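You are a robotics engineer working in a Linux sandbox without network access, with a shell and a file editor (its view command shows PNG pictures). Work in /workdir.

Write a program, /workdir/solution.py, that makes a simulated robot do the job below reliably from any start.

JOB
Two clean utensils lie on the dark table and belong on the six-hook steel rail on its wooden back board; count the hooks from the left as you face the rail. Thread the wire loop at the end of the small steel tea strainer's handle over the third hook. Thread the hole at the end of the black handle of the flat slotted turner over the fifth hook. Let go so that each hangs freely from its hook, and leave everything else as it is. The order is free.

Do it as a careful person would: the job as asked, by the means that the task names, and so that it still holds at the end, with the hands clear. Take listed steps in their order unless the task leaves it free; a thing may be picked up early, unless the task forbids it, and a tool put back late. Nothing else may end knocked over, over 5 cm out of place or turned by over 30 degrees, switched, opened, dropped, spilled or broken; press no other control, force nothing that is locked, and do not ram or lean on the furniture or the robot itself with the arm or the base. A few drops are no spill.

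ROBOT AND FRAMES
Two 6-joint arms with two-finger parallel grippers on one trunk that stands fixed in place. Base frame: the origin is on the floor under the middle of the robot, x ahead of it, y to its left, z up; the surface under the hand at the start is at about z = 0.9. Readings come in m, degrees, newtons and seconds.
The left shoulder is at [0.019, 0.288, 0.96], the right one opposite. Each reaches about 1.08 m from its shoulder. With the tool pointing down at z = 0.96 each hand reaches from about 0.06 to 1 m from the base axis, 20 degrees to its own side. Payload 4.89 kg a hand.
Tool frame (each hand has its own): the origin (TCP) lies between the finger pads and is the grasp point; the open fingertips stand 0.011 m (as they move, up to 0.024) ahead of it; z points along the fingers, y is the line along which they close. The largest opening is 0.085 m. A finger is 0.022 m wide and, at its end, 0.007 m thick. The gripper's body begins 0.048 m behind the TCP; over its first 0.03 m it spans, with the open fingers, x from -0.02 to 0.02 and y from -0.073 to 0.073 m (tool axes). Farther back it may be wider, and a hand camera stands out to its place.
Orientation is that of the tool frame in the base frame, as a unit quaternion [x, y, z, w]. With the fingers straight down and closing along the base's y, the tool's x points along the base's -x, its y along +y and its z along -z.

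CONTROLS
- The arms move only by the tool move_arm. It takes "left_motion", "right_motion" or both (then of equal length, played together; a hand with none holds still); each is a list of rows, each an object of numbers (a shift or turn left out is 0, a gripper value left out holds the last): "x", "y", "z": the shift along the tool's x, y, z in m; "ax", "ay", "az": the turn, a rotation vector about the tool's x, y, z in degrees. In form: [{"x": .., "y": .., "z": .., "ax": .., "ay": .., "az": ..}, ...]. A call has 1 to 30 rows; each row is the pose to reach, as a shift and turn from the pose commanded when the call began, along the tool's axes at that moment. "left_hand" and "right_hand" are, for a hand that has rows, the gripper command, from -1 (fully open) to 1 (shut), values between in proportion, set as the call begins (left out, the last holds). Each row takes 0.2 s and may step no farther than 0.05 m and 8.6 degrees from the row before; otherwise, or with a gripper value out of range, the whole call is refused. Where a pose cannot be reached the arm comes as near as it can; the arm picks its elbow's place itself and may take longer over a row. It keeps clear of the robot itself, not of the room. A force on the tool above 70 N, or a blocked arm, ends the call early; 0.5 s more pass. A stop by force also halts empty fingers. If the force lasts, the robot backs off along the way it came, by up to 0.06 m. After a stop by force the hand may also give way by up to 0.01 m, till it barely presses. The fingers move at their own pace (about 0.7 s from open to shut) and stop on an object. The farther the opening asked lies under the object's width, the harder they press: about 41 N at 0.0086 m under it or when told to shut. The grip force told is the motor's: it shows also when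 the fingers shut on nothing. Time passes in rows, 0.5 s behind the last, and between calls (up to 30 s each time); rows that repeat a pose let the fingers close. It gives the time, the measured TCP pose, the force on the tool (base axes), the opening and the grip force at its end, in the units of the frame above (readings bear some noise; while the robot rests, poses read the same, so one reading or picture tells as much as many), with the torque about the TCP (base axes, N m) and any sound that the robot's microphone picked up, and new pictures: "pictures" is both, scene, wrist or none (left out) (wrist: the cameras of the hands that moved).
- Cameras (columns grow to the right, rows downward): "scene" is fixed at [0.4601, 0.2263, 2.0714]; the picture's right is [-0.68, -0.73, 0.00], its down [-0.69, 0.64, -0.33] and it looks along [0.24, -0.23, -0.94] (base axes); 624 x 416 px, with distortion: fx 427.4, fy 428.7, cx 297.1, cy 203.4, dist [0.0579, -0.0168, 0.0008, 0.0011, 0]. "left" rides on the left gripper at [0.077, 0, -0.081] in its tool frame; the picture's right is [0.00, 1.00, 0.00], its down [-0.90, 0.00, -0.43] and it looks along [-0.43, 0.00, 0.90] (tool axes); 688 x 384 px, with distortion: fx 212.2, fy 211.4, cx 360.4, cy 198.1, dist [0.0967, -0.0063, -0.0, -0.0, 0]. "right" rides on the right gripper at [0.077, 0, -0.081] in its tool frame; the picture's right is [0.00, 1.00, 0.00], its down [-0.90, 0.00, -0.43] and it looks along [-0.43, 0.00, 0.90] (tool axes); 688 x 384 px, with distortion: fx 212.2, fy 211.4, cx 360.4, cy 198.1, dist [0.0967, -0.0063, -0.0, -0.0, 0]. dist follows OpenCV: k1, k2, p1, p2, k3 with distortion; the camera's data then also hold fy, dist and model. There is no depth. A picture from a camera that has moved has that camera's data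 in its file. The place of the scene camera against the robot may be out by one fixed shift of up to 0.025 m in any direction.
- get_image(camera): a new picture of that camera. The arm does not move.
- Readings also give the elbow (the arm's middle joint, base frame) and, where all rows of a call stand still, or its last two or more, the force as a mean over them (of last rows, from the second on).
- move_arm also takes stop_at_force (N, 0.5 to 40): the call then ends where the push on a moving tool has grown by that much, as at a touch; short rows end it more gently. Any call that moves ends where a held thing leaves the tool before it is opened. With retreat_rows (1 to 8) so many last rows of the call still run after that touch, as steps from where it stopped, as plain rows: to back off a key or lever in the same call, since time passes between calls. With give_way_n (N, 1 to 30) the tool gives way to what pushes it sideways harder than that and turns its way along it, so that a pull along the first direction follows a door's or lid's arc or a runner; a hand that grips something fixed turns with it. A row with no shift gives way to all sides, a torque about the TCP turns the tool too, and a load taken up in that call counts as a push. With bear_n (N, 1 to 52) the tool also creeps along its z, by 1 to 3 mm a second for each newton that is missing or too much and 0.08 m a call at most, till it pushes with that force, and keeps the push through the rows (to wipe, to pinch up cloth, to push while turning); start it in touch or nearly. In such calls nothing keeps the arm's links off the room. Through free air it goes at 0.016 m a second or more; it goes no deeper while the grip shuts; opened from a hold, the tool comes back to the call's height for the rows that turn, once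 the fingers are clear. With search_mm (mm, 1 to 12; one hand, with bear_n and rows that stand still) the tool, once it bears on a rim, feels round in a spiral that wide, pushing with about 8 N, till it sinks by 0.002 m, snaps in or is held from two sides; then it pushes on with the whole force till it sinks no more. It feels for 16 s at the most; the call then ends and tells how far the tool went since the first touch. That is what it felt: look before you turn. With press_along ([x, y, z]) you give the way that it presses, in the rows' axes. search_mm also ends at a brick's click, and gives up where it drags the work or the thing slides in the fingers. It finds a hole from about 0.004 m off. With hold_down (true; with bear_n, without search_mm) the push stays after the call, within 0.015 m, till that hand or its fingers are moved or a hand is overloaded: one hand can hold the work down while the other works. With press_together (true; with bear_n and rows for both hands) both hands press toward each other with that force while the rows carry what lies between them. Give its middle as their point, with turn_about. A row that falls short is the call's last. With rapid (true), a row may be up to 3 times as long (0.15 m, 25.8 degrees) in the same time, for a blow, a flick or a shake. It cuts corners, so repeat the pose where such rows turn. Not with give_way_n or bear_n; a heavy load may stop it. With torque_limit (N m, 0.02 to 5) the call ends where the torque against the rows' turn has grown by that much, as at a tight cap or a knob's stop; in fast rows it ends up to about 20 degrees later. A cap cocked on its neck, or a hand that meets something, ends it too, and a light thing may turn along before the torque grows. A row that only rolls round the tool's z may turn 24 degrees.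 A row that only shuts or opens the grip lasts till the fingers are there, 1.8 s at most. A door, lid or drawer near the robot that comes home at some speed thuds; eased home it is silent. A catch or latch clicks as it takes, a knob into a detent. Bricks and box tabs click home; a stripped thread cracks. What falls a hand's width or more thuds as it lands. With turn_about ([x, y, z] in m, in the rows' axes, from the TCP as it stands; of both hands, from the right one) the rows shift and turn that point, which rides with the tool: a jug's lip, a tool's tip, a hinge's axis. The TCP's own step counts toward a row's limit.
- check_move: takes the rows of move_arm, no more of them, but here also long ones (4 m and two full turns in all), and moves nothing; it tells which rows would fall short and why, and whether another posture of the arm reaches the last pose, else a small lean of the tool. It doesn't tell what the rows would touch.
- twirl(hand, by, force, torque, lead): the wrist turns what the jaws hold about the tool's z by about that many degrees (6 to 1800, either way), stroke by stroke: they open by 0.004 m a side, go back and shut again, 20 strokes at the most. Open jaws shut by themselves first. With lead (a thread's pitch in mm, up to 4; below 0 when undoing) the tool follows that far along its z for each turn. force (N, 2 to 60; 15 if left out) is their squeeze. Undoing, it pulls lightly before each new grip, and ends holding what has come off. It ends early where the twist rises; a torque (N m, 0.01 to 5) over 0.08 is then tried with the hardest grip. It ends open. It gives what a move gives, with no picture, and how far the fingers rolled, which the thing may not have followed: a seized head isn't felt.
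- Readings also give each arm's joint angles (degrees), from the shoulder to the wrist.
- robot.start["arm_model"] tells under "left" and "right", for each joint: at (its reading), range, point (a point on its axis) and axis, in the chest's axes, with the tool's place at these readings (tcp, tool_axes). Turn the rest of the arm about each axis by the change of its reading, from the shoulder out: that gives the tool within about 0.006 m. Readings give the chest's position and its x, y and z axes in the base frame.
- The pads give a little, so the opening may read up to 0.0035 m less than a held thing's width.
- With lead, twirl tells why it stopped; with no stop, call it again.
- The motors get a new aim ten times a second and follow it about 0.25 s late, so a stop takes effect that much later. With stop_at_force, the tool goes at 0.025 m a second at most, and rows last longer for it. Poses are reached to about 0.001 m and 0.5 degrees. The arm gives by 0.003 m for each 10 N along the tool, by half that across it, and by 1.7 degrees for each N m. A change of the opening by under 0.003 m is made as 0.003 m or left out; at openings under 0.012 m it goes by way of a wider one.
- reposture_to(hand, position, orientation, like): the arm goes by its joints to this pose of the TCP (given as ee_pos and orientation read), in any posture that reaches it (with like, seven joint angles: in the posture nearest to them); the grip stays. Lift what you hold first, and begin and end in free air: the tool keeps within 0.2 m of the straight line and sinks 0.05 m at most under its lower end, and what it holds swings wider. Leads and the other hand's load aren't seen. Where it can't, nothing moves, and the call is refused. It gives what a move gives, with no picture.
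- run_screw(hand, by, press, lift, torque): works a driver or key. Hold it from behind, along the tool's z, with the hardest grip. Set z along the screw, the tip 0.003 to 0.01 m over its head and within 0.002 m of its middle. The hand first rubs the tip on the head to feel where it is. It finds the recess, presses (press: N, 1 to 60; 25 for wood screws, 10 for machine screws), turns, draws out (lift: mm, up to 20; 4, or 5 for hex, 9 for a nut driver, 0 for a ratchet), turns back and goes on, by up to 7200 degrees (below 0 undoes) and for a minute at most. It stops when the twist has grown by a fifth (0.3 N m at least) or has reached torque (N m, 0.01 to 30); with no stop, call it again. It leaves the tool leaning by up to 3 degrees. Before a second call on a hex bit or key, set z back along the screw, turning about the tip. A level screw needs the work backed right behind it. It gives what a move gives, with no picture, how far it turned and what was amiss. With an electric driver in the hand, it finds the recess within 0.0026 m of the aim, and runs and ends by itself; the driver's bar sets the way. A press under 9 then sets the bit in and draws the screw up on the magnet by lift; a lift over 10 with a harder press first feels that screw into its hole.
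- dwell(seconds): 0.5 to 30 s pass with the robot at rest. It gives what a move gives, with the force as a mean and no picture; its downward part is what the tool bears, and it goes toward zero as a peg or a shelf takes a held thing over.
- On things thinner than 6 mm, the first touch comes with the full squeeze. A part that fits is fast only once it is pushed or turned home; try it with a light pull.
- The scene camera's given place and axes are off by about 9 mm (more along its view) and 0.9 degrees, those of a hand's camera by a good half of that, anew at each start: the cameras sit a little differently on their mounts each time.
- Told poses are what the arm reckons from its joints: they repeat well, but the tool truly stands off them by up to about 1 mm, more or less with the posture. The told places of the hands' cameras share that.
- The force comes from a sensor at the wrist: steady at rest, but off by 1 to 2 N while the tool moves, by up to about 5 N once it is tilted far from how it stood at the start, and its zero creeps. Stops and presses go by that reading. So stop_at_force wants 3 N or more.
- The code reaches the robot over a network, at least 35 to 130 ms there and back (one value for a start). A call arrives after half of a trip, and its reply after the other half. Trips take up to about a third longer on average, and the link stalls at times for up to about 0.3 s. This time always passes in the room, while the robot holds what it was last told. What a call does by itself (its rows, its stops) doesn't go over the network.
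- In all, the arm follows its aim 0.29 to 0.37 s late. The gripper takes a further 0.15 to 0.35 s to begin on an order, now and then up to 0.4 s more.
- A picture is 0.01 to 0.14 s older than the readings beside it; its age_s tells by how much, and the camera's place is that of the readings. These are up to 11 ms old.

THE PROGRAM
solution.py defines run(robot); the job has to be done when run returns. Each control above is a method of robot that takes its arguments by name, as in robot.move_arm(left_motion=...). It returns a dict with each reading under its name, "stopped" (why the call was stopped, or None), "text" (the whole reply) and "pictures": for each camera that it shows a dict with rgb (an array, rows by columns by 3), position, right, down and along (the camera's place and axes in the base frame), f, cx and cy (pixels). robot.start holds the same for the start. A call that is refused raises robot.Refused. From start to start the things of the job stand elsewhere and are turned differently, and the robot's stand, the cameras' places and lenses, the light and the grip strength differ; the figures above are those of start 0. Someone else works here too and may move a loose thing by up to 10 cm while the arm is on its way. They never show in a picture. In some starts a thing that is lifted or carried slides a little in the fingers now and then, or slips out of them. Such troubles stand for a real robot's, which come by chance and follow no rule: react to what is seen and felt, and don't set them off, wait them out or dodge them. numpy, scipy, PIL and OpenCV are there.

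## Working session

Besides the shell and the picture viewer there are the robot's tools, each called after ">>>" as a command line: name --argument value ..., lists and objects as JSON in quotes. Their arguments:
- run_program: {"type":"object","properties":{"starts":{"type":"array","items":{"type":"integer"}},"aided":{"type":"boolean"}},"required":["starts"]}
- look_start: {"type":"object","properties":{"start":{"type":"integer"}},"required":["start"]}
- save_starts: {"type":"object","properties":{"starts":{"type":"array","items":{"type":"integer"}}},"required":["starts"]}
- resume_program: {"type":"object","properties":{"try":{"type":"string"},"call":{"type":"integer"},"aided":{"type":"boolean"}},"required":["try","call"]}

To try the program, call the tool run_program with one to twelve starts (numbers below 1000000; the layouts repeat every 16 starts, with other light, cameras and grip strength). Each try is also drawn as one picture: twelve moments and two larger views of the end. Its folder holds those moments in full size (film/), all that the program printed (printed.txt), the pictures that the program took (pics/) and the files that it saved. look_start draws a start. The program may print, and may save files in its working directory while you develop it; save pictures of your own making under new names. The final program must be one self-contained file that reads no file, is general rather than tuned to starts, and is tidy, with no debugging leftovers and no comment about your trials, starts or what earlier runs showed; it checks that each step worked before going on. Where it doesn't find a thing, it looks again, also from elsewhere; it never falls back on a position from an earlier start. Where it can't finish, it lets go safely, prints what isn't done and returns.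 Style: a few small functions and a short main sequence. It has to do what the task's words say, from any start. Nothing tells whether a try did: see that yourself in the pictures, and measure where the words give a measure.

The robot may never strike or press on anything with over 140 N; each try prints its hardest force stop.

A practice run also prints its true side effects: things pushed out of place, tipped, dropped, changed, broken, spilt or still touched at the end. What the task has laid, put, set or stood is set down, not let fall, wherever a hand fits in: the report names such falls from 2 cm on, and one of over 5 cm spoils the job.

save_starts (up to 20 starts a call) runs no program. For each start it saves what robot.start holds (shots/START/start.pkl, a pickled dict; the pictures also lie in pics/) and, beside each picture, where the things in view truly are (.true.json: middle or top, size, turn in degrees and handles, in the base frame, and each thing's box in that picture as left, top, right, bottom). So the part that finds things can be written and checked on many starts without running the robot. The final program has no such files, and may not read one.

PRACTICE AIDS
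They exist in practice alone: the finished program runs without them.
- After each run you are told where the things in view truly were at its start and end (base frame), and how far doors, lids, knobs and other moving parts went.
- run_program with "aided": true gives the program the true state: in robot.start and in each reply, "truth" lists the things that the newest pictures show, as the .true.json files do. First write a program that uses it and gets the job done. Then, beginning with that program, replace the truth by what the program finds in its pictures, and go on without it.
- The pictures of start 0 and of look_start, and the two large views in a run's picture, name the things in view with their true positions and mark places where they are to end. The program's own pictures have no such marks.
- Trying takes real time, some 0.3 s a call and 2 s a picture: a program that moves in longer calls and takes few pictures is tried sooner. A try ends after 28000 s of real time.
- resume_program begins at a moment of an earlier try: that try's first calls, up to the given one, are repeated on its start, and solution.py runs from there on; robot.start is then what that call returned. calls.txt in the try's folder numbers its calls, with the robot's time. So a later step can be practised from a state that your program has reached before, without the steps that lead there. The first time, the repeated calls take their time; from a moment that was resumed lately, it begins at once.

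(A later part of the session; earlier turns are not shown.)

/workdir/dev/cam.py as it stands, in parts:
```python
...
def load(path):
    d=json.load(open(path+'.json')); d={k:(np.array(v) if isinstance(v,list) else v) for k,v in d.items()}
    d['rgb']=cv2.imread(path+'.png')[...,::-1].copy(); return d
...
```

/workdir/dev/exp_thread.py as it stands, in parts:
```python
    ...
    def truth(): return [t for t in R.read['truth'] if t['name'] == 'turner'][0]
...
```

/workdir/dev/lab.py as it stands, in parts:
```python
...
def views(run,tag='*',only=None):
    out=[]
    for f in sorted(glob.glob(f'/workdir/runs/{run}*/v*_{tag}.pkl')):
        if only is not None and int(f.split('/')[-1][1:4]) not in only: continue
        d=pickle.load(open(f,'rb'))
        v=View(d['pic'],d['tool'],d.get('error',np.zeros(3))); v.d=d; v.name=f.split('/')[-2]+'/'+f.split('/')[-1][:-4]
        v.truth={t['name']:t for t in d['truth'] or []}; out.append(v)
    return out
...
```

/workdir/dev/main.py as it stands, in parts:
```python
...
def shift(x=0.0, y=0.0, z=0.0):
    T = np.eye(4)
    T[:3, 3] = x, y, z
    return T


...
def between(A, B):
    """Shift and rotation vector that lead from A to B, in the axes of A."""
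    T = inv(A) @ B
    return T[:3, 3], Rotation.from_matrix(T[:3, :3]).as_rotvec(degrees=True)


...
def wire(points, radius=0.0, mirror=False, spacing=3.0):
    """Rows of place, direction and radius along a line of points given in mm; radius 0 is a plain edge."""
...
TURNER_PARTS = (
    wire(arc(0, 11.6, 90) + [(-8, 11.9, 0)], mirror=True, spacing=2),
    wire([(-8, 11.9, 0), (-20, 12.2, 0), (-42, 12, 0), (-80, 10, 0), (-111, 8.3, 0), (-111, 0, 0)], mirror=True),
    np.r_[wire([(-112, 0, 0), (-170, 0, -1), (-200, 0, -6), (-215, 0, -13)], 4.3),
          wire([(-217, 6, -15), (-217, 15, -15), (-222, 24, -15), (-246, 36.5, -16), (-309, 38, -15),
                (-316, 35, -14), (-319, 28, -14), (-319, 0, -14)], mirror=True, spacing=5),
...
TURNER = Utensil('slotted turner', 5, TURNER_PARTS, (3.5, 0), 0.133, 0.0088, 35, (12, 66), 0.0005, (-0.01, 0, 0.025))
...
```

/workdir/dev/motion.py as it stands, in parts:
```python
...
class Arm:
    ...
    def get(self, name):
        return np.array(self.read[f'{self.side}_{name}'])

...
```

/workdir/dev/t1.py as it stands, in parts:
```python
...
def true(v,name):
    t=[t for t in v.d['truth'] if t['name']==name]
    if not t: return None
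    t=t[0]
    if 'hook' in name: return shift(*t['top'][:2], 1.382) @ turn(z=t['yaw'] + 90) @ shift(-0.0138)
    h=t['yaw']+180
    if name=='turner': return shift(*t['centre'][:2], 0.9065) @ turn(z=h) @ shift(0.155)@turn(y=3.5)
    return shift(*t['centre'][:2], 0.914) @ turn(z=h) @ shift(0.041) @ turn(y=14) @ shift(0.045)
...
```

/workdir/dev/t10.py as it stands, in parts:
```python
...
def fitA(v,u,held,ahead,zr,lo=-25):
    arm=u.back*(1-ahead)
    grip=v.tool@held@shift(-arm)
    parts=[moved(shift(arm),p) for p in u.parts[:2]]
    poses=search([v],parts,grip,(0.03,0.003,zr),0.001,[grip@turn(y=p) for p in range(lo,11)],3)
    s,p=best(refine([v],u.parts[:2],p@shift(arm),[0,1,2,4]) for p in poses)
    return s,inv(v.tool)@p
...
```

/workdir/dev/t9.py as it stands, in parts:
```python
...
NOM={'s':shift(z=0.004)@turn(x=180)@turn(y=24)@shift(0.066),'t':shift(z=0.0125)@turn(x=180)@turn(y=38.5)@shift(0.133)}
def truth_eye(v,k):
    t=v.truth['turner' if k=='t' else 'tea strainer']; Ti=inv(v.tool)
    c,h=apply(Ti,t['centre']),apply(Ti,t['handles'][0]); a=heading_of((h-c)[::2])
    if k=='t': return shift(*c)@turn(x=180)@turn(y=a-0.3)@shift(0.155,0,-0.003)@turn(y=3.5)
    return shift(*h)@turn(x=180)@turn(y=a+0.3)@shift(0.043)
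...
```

View /workdir/view/a.png

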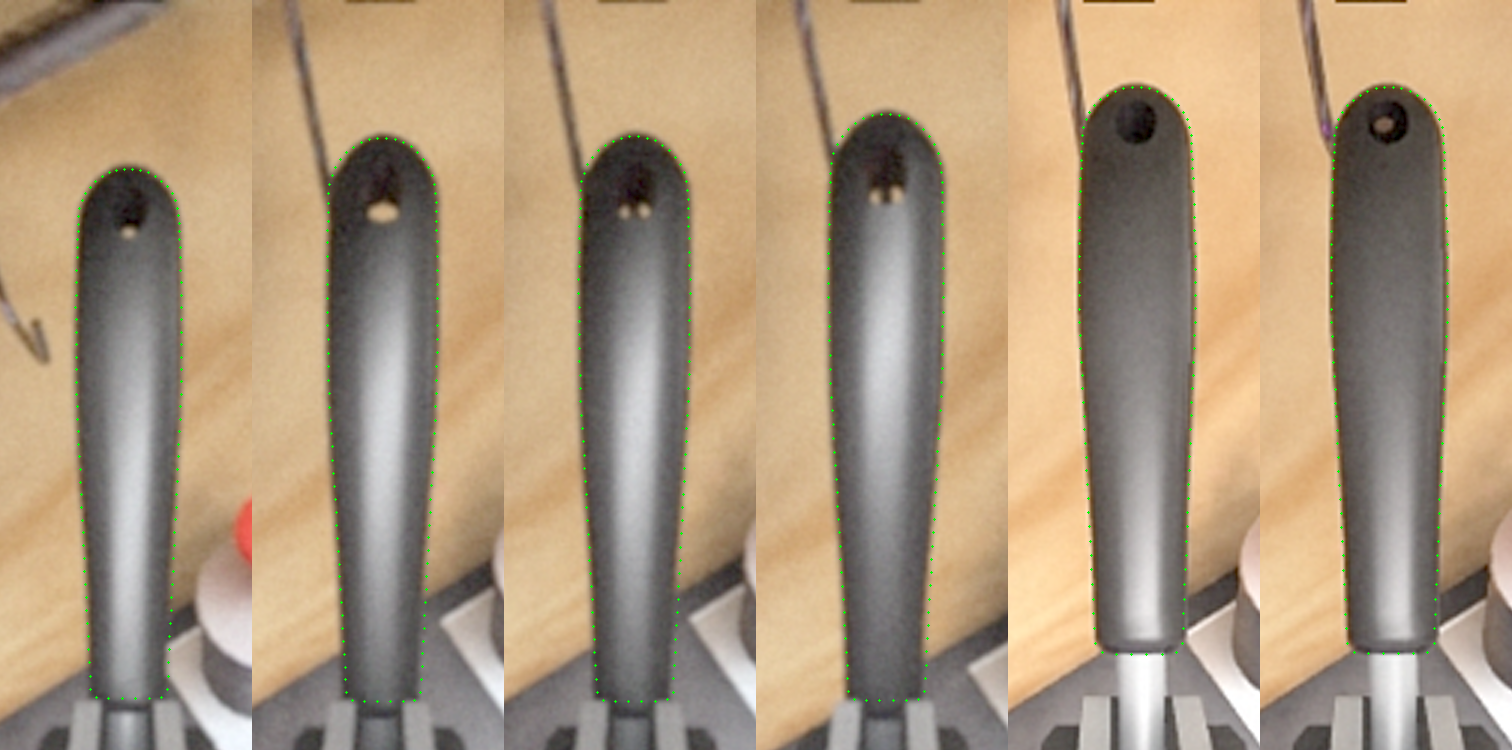

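```bash
cd /workdir/dev; cat > t12.py <<'E'
from t10 import *
U=TURNER._replace(parts=(TURNER_PARTS[0],np.r_[wire([(-8, 11.9, 0), (-20, 12.2, 0), (-42, 12, 0), (-80, 10, 0), (-111, 8.3, 0)], mirror=True),wire([(-111,-3.5,0),(-111,3.5,0)],spacing=1)],TURNER_PARTS[2]))
def job(a):
    run,n=a
    v=[x for x in views(run,only=[n]) if x.name.startswith(run+'/')][0]
    if v.d['w']>0.012: return None
    G=truth_eye(v,'t'); out=f'{v.name[:24]:24s} true {np.hstack(between(NOM["t"]@shift(-U.back),G@shift(-U.back)))[[0,2,4]]*[1000,1000,1]}'
    for u in (TURNER,U):
        s,T=fitA(v,u,NOM['t']@shift(z=-0.002),0.3,0); e=np.hstack(between(G,T))[[0,1,2,4]]*[1000,1000,1000,1]
        out+=f' | {s:.2f} {e}'
    return out
J=[j for j in J if j[1]>38]
for r in ('020_start3','020_start4','020_start1','019_start0','018_start0'):
    J+=[(r,int(f.split('/')[-1][1:4])) for f in sorted(glob.glob(f'/workdir/runs/{r}/v*_sight.pkl'))]
if __name__=='__main__':
    with Pool(2) as P:
        for l in P.map(job,J):
            if l: print(l)
E
OMP_NUM_THREADS=1 python3 t12.py; grep -h -E '^(hook|threaded)' ../runs/020_start[34]/printed.txt ../runs/019_start0/printed.txt | cut -c1-200
```

```text
021_start2/v047_sight    true [ 0.9 -1.7  0.2] | 1.37 [-1.6 -0.4  3.3 -2.8] | 1.37 [-1.9 -0.4  3.6 -2.7]
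021_start2/v048_sight    true [ 0.6 -1.8  0.3] | 1.35 [-1.3  0.1  3.5 -2.2] | 1.37 [-1.3  0.1  3.6 -2.6]
021_start2/v049_thread   true [ 0.8 -2.3  0. ] | 1.26 [-1.3  0.2  3.  -3. ] | 1.25 [-1.5  0.2  3.2 -2.9]
021_start2/v050_thread   true [ 1.2 -1.6  0.1] | 1.30 [-1.8 -0.3  2.1 -3.3] | 1.29 [-2.  -0.3  2.3 -2.7]
021_start2/v051_thread   true [ 1.1 -1.9  0.4] | 1.20 [-1.4  0.2  4.  -2.8] | 1.20 [-1.8  0.2  4.2 -3.3]
021_start2/v052_thread   true [ 0.1 -1.9 -0.8] | 1.20 [-0.8  0.4  2.6 -2.1] | 1.21 [-0.9  0.4  2.6 -2. ]
021_start1/v089_sight    true [-2.6 -6.6 -1.7] | 1.36 [-0.5  0.3  2.3 -4.8] | 1.35 [-0.6  0.3  2.4 -4.3]
021_start1/v090_sight    true [-2.9 -6.1 -1.2] | 1.33 [-0.4  0.5  2.8 -4.7] | 1.35 [-0.4  0.6  2.7 -5.1]
021_start1/v091_thread   true [-2.6 -6.1 -1.7] | 1.30 [-0.7  0.   1.6 -4.4] | 1.30 [-0.7  0.   1.7 -4.5]
021_start1/v093_thread   true [-2.5 -7.  -4.8] | 1.25 [-0.8 -0.1  1.4 -4.5] | 1.25 [-1.2 -0.1  1.7 -4.6]
021_start1/v095_thread   true [-2.8 -6.9 -6.8] | 1.26 [-0.5  0.3  1.5 -3.7] | 1.26 [-1.1  0.3  1.9 -4.4]
021_start1/v097_sight    true [-2.7 -7.  -6.7] | 1.32 [-0.9  0.6  2.5 -4.1] | 1.32 [-1.3  0.6  2.8 -4.4]
021_start1/v101_sight    true [-2.7 -7.3 -7.8] | 1.12 [-0.6  0.2  2.1 -1.2] | 1.12 [-1.1  0.1  2.6 -0.7]
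021_start1/v102_thread   true [ -3.4 -11.6 -13. ] | 0.76 [-1.4 -0.4  0.4 -2.3] | 0.77 [-2.1 -0.3  0.8 -3. ]
021_start1/v104_thread   true [ -3.4 -11.9 -12.9] | 0.78 [-1.3 -0.3  1.6 -2.6] | 0.80 [-1.6 -0.3  1.9 -2.1]
021_start1/v105_thread   true [ -3.3 -12.4 -14.7] | 0.64 [-1.4 -0.8 -0.8  1. ] | 0.65 [-1.4 -0.8 -0.8  1.6]
021_start6/v039_sight    true [ -8.7 -12.1  -7.7] | 1.28 [ 1.2 -1.  -0.1 -1.5] | 1.26 [ 1.3 -1.  -0.1 -1.1]
021_start6/v040_sight    true [ -8.8 -11.9  -7.9] | 1.22 [ 2.1 -0.7 -1.   1.4] | 1.21 [ 1.4 -0.7 -0.5 -0.6]
021_start6/v041_thread   true [ -9.4 -17.9 -14.8] | 1.16 [ 2.5 -1.9 -2.5  0.8] | 1.12 [ 2.9 -1.9 -2.8  2.3]
021_start6/v043_thread   true [ -9.1 -17.2 -14.3] | 1.17 [ 2.8 -0.9 -2.1  2. ] | 1.12 [ 2.9 -0.9 -2.1  3. ]
020_start3/v015_sight    true [ 1.4 -2.6 -0.1] | 1.40 [-0.8 -0.   2.7 -2.5] | 1.40 [-0.7 -0.   2.6 -2.7]
020_start3/v016_sight    true [ 1.2 -2.6  0. ] | 1.38 [-0.3 -0.3  2.7 -2.9] | 1.38 [-0.3 -0.3  2.8 -2.9]
020_start4/v014_sight    true [ 2.5 -2.5 -0.5] | 1.36 [-1.3  0.9  3.2 -3.1] | 1.41 [-1.6  0.9  3.4 -3.1]
020_start4/v015_sight    true [ 1.5 -2.9 -0.4] | 1.20 [-0.3  0.5  3.8 -3. ] | 1.20 [-0.4  0.5  3.9 -2.8]
020_start1/v024_sight    true [ -1.5 -11.1  -3.1] | 1.29 [-3.5  0.3  5.8 -3.9] | 1.34 [-3.7  0.4  6.  -3.8]
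020_start1/v025_sight    true [ -2.4 -11.2  -2.9] | 1.29 [-2.7  0.2  5.8 -5.2] | 1.29 [-2.8  0.2  5.9 -5. ]
020_start1/v026_sight    true [ -9.1 -16.6 -12.4] | 1.21 [ 1.2 -0.2  4.4  1.2] | 1.19 [-1.2 -0.3  6.6 -1.3]
020_start1/v027_sight    true [ -9.3 -17.3 -13. ] | 1.14 [1.4 0.3 3.6 1.2] | 1.19 [-1.5  0.4  6.1 -2.9]
020_start1/v028_sight    true [ -8.5 -17.8 -20. ] | 0.56 [ 26.6  -3.2 -51.2  21. ] | 0.56 [ 27.   -3.2 -51.3  22.6]
020_start1/v029_sight    true [ -8.4 -18.4 -20.3] | 0.73 [-17.8   1.    8.5 -13.3] | 0.73 [-17.7   1.    8.3 -13.4]
020_start1/v030_sight    true [ 119.2 -440.4    5.9] | 0.14 [-134.5    3.9  435.7    1.1] | 0.08 [-179.8   12.   457.9  -21. ]
020_start1/v031_sight    true [ 112.1 -443.2    6.8] | 0.10 [-146.2   80.4  448.8   -4.6] | 0.10 [-144.9   80.3  448.    -5.3]
019_start0/v012_sight    true [ 0.7 -3.7  0.2] | 1.31 [-0.5 -0.7  4.6 -3.4] | 1.34 [-1.1 -0.7  5.  -4.1]
019_start0/v013_sight    true [ 0.3 -3.5  0.2] | 1.22 [-0.5 -0.5  3.9 -6.3] | 1.21 [-0.6 -0.4  4.1 -5.6]
hook [-1.7 0.2 -0.1 0. 0. 0.8] 0.97460914
hook [-1.3 0. 0.2 0. 0. 0.8] 0.97835904
threaded 52 steps, entry from [-6.9 0. 9.8] to [ 1.6 1.6 -6.7] maxF [3.4 0.5 1.9]; end [ 11.8 1.6 -18.1] maxF [3.4 1.4 2. ] pull True [-5.5 0.2 -2.1]
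hook [-1.2 -0. -0.4 0. 0. 0.8] 0.98906386
threaded 37 steps, entry from [-2.5 0. 11.7] to [ 2.3 1.8 -6.1] maxF [0.5 0.9 0.5]; end [ 11.9 0.6 -18.5] maxF [2. 1. 2.1] pull True [ 0.1 -0.1 -0.1]
hook [-2. 1.2 0.3 0. 0. -0.3] 0.95307183
threaded 57 steps, entry from [-6.9 0. 9.8] to [ 2.1 1.7 -6.8] maxF [2.5 0.9 2.5]; end [ 11.5 0.8 -16.8] maxF [4.7 1.4 2.7] pull True [-5.9 0.4 -2.9]
hook [-1. 1.8 0.7 0. 0. -0.3] 0.9362994
threaded 33 steps, entry from [-2.5 0. 11.7] to [ 0. -0.3 -6.6] maxF [0.8 1. 0.7]; end [ 12. -1.4 -20.9] maxF [1.9 1. 1.3] pull True [ 0.7 0.3 -0.7]
hook [-1.1 -0.2 1.1 0. 0. 0. ] 0.8912669
threaded 58 steps, entry from [-6.9 0. 9.8] to [ 0.3 0.8 -6.9] maxF [5.1 0.9 2.1]; end [ 11.7 1.5 -18.1] maxF [5.1 1.7 2.4] pull True [-5.7 -0.1 -1.8]
hook [-1.9 -0.3 1.9 0. 0. 0. ] 0.82318413
threaded 34 steps, entry from [-2.5 0. 11.7] to [-0.7 0.5 -5.6] maxF [1.1 0.6 0.7]; end [ 11.9 -0.2 -19.9] maxF [2.6 0.6 1.6] pull True [-0.3 -0.4 -1.2]
```

```bash
cd /workdir/dev; python3 - <<'E'
from lab import *
for run,ns in (('021_start6',(37,38,39,40,43,46)),('021_start2',(46,47,48,50))):
    for v in views(run,only=ns):
        if not v.name.startswith(run+'/'): continue
        print(v.name,v.truth.get('turner'), [ (t['name'],t.get('top'),t.get('yaw')) for t in v.truth.values() if 'fifth' in t['name']])
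E
grep '^spot' ../runs/021_start6/printed.txt | sed -n 1,16p; grep -h pads ../runs/020_start*/printed.txt
```

```text
021_start6/v037_spot {'name': 'turner', 'centre': [0.634, 0.097, 0.91], 'size': [0.327, 0.077, 0.019], 'yaw': 85.0, 'tilt': 0, 'foot_top_z': [0.9, 0.919], 'handles': [[0.625, -0.008, 0.909]]} [('fifth utensil rail hook', [0.865, -0.059, 1.365], -90.0)]
021_start6/v038_spot {'name': 'turner', 'centre': [0.634, 0.097, 0.91], 'size': [0.327, 0.077, 0.019], 'yaw': 85.0, 'tilt': 0, 'foot_top_z': [0.9, 0.919], 'handles': [[0.625, -0.008, 0.909]]} [('fifth utensil rail hook', [0.865, -0.059, 1.365], -90.0)]
021_start6/v039_sight {'name': 'turner', 'centre': [0.71, 0.085, 1.358], 'size': [0.327, 0.077, 0.019], 'yaw': 146.0, 'tilt': 22, 'foot_top_z': [1.288, 1.429], 'handles': [[0.792, 0.03, 1.395]]} [('fifth utensil rail hook', [0.865, -0.059, 1.365], -90.0)]
021_start6/v040_sight {'name': 'turner', 'centre': [0.709, 0.0, 1.358], 'size': [0.327, 0.077, 0.019], 'yaw': 146.0, 'tilt': 22, 'foot_top_z': [1.287, 1.429], 'handles': [[0.791, -0.055, 1.396]]} [('fifth utensil rail hook', [0.865, -0.059, 1.365], -90.0)]
021_start6/v043_thread {'name': 'turner', 'centre': [0.726, 0.024, 1.325], 'size': [0.327, 0.077, 0.019], 'yaw': 145.0, 'tilt': 25, 'foot_top_z': [1.244, 1.405], 'handles': [[0.805, -0.03, 1.368]]} [('fifth utensil rail hook', [0.865, -0.059, 1.365], -90.0)]
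021_start6/v046_thread {'name': 'turner', 'centre': [0.795, -0.017, 1.221], 'size': [0.327, 0.077, 0.019], 'yaw': 137.0, 'tilt': 72, 'foot_top_z': [1.058, 1.383], 'handles': [[0.825, -0.044, 1.318]]} [('fifth utensil rail hook', [0.865, -0.059, 1.365], -90.0)]
021_start2/v046_spot {'name': 'turner', 'centre': [0.393, 0.242, 0.91], 'size': [0.327, 0.077, 0.019], 'yaw': 106.0, 'tilt': 0, 'foot_top_z': [0.9, 0.919], 'handles': [[0.423, 0.141, 0.909]]} [('fifth utensil rail hook', [0.889, -0.072, 1.365], -90.0)]
021_start2/v047_sight {'name': 'turner', 'centre': [0.738, 0.063, 1.373], 'size': [0.327, 0.077, 0.019], 'yaw': 147.0, 'tilt': 15, 'foot_top_z': [1.322, 1.423], 'handles': [[0.823, 0.006, 1.396]]} [('fifth utensil rail hook', [0.889, -0.072, 1.365], -90.0)]
021_start2/v048_sight {'name': 'turner', 'centre': [0.739, -0.019, 1.373], 'size': [0.327, 0.077, 0.019], 'yaw': 147.0, 'tilt': 15, 'foot_top_z': [1.322, 1.423], 'handles': [[0.825, -0.076, 1.396]]} [('fifth utensil rail hook', [0.889, -0.072, 1.365], -90.0)]
021_start2/v050_thread {'name': 'turner', 'centre': [0.749, 0.01, 1.344], 'size': [0.327, 0.077, 0.019], 'yaw': 147.0, 'tilt': 14, 'foot_top_z': [1.294, 1.393], 'handles': [[0.834, -0.046, 1.367]]} [('fifth utensil rail hook', [0.889, -0.072, 1.365], -90.0)]
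spot [ 0.2 -0.9 0.2 -2.7 -0.3 -1.1] 0.74
spot [ -0.4 -0.3 -1.4 -179.8 0.7 1.1] 0.96
spot [-0.1 -0.3 -2.3 0.3 1.5 -0.4] 0.97
spot [-0.3 -0.2 -1.9 -0.3 1.1 -0.4] 0.94
spot [ 0.9 -0.8 1.8 -2.1 -0.7 -0.9] 0.74
spot [-0.1 -0.8 -2.1 0.6 1.2 -0.6] 0.95
spot [ 0.9 2.2 0.5 -4.4 1.1 0.7] 0.82
spot [-0.3 1. 2.9 0. -0.6 0.3] 0.88
spot [-143.1 -388.1 -11.1 3.4 -3.4 1.3] 0.24
spot [ 240.7 -408.8 18.5 178.7 3.2 6.9] 0.38
spot [-0.6 -1. 1.1 3.4 -0.6 -0.4] 0.97
spot [-0.1 -1.5 0.4 1.2 -0.4 -0.4] 1.08
spot [-403.6 37.1 627.3 -59.1 63.1 -73.7] 0.23
spot [-402.9 -327.2 642.1 74.3 -71.7 -70.4] 0.37
spot [-319.3 -256.1 43.4 1.3 80.9 13.8] 0.22
spot [-352.5 510.5 213.2 137.7 5.6 -108.4] 0.31
pads [ 4.6 -3.5 4. ] 0.8951561
pads [-1.4 3.8 -6.3] 0.88810337
pads [ 1.9 0.5 -8.3] 0.9103605
pads [ 1.3 -1.1 -6.6] 0.9069908
```

```bash
cd /workdir; python3 - <<'E'
import pickle, numpy as np
np.set_printoptions(precision=1,suppress=True,linewidth=200)
for s in (1,2,6,12):
    R=pickle.load(open(f'runs/021_start{s}/replies.pkl','rb'))
    W=[(i,r) for i,r in enumerate(R) if r['tag']=='weigh' and r.get('left_mean force')]
    for k in range(0,len(W)-2,3):
        a,b,c=[np.array(W[k+j][1]['left_mean force']) for j in range(3)]
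        i=W[k+2][0]
        e=np.mean([R[i+j]['left_contact_force'] for j in (3,4)],0)
        print(s,W[k][1]['time'],'first',c,'mid',b-c,'last',a-c,'entry',e-c)
E
```

```text
1 137.7 first [5.  5.  2.2] mid [1.3 1.6 0.5] last [1.5 2.4 1.1] entry [-0.9 -0.3  0.1]
1 243.9 first [4.3 4.5 2.1] mid [1.3 1.6 1.2] last [1.8 2.7 1.5] entry [-0.5  0.2  0.6]
1 324.2 first [4.5 4.9 2. ] mid [1.4 1.1 0.7] last [1.6 2.2 1.6] entry [-0.8 -0.6  0.5]
1 428.4 first [4.1 4.4 1.9] mid [1.8 1.3 0.6] last [1.8 2.2 1.5] entry [-0.7 -0.3  0.5]
1 759.2 first [2.8 2.8 0.9] mid [2.2 2.1 0.9] last [3.3 4.1 1.9] entry [0.1 0.2 0.4]
1 821.9 first [2.8 2.8 0.9] mid [2.3 2.1 1. ] last [3.2 4.  2.1] entry [-0.6 -0.2  0.3]
1 858.3 first [2.3 2.6 0.4] mid [2.4 2.  1.3] last [3.4 4.1 2.5] entry [-0.1 -0.1  1. ]
2 150.1 first [ 2.6 -4.9 -2.6] mid [ 0.1 -2.8  0.6] last [ 0.4 -4.1  1.4] entry [-0.5 -0.5  1.1]
2 181.1 first [ 2.1 -5.  -1.8] mid [ 1.4 -1.7  0.3] last [ 0.4 -3.7  0.3] entry [ 0.7 -0.1  0.1]
2 348.4 first [ 2.  -3.  -2.6] mid [ 0.5 -3.3  0.3] last [ 0.1 -6.2  0.7] entry [ 0.3 -0.8  0.2]
6 156.6 first [ 4.5 -0.4 -3.2] mid [ 2.7  0.1 -0.8] last [ 3.8  0.6 -0.6] entry [ 0.4 -0.6 -0. ]
6 283.9 first [ 2.9 -1.5 -3.1] mid [ 3.1  0.4 -1. ] last [ 5.3  2.2 -1.2] entry [-0.1  0.1  0.6]
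12 107.9 first [ 2.5 -0.9 -3.3] mid [ 0.9  0.5 -1.3] last [ 0.3  0.3 -2.3] entry [-0.2 -0.3  0.1]
```

```bash
cd /workdir; for s in 2 1; do echo == $s; grep -E '^(spot|touch)' runs/021_start$s/printed.txt | head -18; done; cat dev/t7.py; python3 - <<'E'
import json,glob
for s in sorted(int(f.split('/')[1]) for f in glob.glob('shots/*/start.pkl')):
    T={}
    for f in glob.glob(f'shots/{s}/pics/*.true.json')+glob.glob(f'shots/{s}/*.true.json'):
        d=json.load(open(f)); d=d if isinstance(d,list) else d.get('things',d)
        for t in d: T[t['name']]=t
    print(s,[(k[:7],v.get('centre',v.get('top'))[:2],v.get('yaw')) for k,v in T.items() if k in('turner','tea strainer','dressing jar lid')])
E
```

```text
== 2
spot [ 2.6 0.5 -0.7 0.6 -0.6 0.2] 0.87
spot [ -1.6 0.8 -1.2 -179.6 -0.5 2.1] 1.05
spot [-1.7 0.9 -1.3 -0.2 1.4 0.3] 1.07
spot [ -1.7 0.6 -1.6 -179.5 -0.4 2.1] 1.07
spot [-201.7 355.6 -55.1 161.8 -62.8 17.7] 0.47
spot [ 2.4 0.3 -0.8 -1.6 -1.6 1. ] 0.5
spot [-202.4 340. -45.7 16.9 6.9 -42. ] 0.35
spot [ 0.7 2.3 1.7 -0.3 -1.2 0.6] 0.74
spot [-1.5 0.8 -1.2 0.4 1.4 0.2] 1.05
touch 3.59 24.4 [ 1. -1. 0.]
spot [ 0.9 -0.7 6.2 1.9 -1.6 0.2] 0.94
spot [-1.3 1.1 1.4 -0. -0.5 0.5] 1.35
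touch 12.28 25.7 [ 1.1 0.2 -0.5]
spot [ 2.2 1.4 3.3 1.2 -1.2 0.3] 1.3
spot [-0.1 0.8 1. -0.1 -0.3 0.3] 1.35
touch 12.43 25.5 [ 0.5 0.9 -1.1]
== 1
spot [ -0.6 0.8 5.9 175.4 4.1 9.7] 0.49
spot [ -1.1 0.3 3.6 174.7 0.7 1.4] 0.78
spot [-0.6 2.9 -2. 0.3 1.4 0.5] 0.95
spot [-0.8 2.8 -2.1 0.2 1.3 0.5] 0.98
touch 4.71 24.3 [0.7 1. 1.5]
spot [ 0.3 1.1 6. 176. 0.1 0.9] 1.0
spot [ 0.1 1.6 -1.2 0.3 1.3 -0. ] 0.97
spot [ 0.1 1.8 -1.8 0.2 1.4 0.1] 0.95
touch 4.31 24.1 [1.2 1. 1.5]
spot [-1.3 1.8 -2.3 -1.8 -0.3 0.1] 0.93
spot [ 0.2 1.7 0.8 0.6 -0.6 0.1] 0.89
touch 13.66 25.3 [-0.8 -2.2 -0.7]
spot [-0.8 1.3 -3.6 -2.5 0.1 -0.1] 0.92
spot [ 1. 1.2 1.2 0.5 -0.6 0.1] 1.05
touch 13.44 25.6 [-2.2 -3.2 -0.6]
spot [-0.8 1. -3.9 -3.2 0.1 -0.1] 0.9
spot [ 0.5 1.2 1.7 1.2 -0.9 0.1] 1.06
touch 12.6 25.6 [-1.4 -3.3 -0.8]
from lab import *
import reach
class R: start=pickle.load(open('/workdir/shots/0/start.pkl','rb'))
arm=Arm(R,'left')
for k,th in reach.layouts().items():
  out=[]
  for u,n in ((STRAINER,'third'),(TURNER,'fifth')):
    hook=true_pose(th,n); held=shift(z=0.004 if u is STRAINER else 0.014)@turn(x=180)@turn(y=u.lean+u.slopes[0])@shift(u.back)
    ts=np.linspace(*u.tilts,3); p=offer(arm,hook,held,u.aloft,ts[0])
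    seq=[MIDWAY,offer(arm,hook,held,CLEAR,ts[1])]+[offer(arm,hook,held,NEAR,t) for t in ts[::-1]]+[shift(*s*hook[:3,1])@p for s in (0.055,-0.028)]
    seq+=[offer(arm,hook,held,(0,0,0.012),ts[0])]; seq+=[shift(*NEAR[0]*hook[:3,0])@seq[-1],seq[1]]+[offer(arm,hook,held,CLEAR,t) for t in np.linspace(ts[2],20,3)]+[MIDWAY]
    arm.aim=seq[0]; rs=[arm.roll(seq[0])]; rr=0
    for T in seq[1:]:
        P=arm.path(T,0.025); rs.append(max((arm.roll(q)-180)%360+180 for q in P)); rr=max(rr,max(reach.posture(q,'left')[0] for q in P)); arm.aim=T
    out+=[np.array(rs).round().astype(int),rr]
  dbg(str(k),*out)
0 [('tea str', [0.435, 0.083], 61.0), ('turner', [0.569, 0.161], 88.0)]
1 [('tea str', [0.294, -0.087], -148.0), ('turner', [0.374, 0.282], -45.0)]
2 [('tea str', [0.41, -0.094], 148.0), ('turner', [0.471, 0.294], 108.0)]
3 [('tea str', [0.375, 0.051], -117.0), ('turner', [0.61, 0.114], 98.0)]
4 [('tea str', [0.304, 0.219], 89.0), ('turner', [0.534, 0.094], 74.0), ('dressin', [0.386, -0.232], -95.0)]
6 [('tea str', [0.473, 0.079], -117.0), ('turner', [0.634, 0.097], 85.0)]
7 [('tea str', [0.444, 0.114], 77.0), ('turner', [0.568, 0.089], 84.0)]
8 [('tea str', [0.411, 0.165], 67.0), ('turner', [0.533, 0.058], 84.0)]
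9 [('tea str', [0.584, -0.039], 124.0), ('turner', [0.524, 0.299], -81.0)]
10 [('tea str', [0.426, -0.098], -24.0), ('turner', [0.511, 0.19], -76.0)]
11 [('tea str', [0.39, -0.009], -125.0), ('turner', [0.532, 0.306], -83.0)]
12 [('tea str', [0.387, 0.264], 138.0), ('turner', [0.541, 0.221], -82.0), ('dressin', [0.376, -0.151], -92.0)]
13 [('tea str', [0.45, 0.115], -91.0), ('turner', [0.587, 0.11], -101.0)]
15 [('tea str', [0.382, 0.132], -59.0), ('turner', [0.604, 0.071], -86.0)]
```

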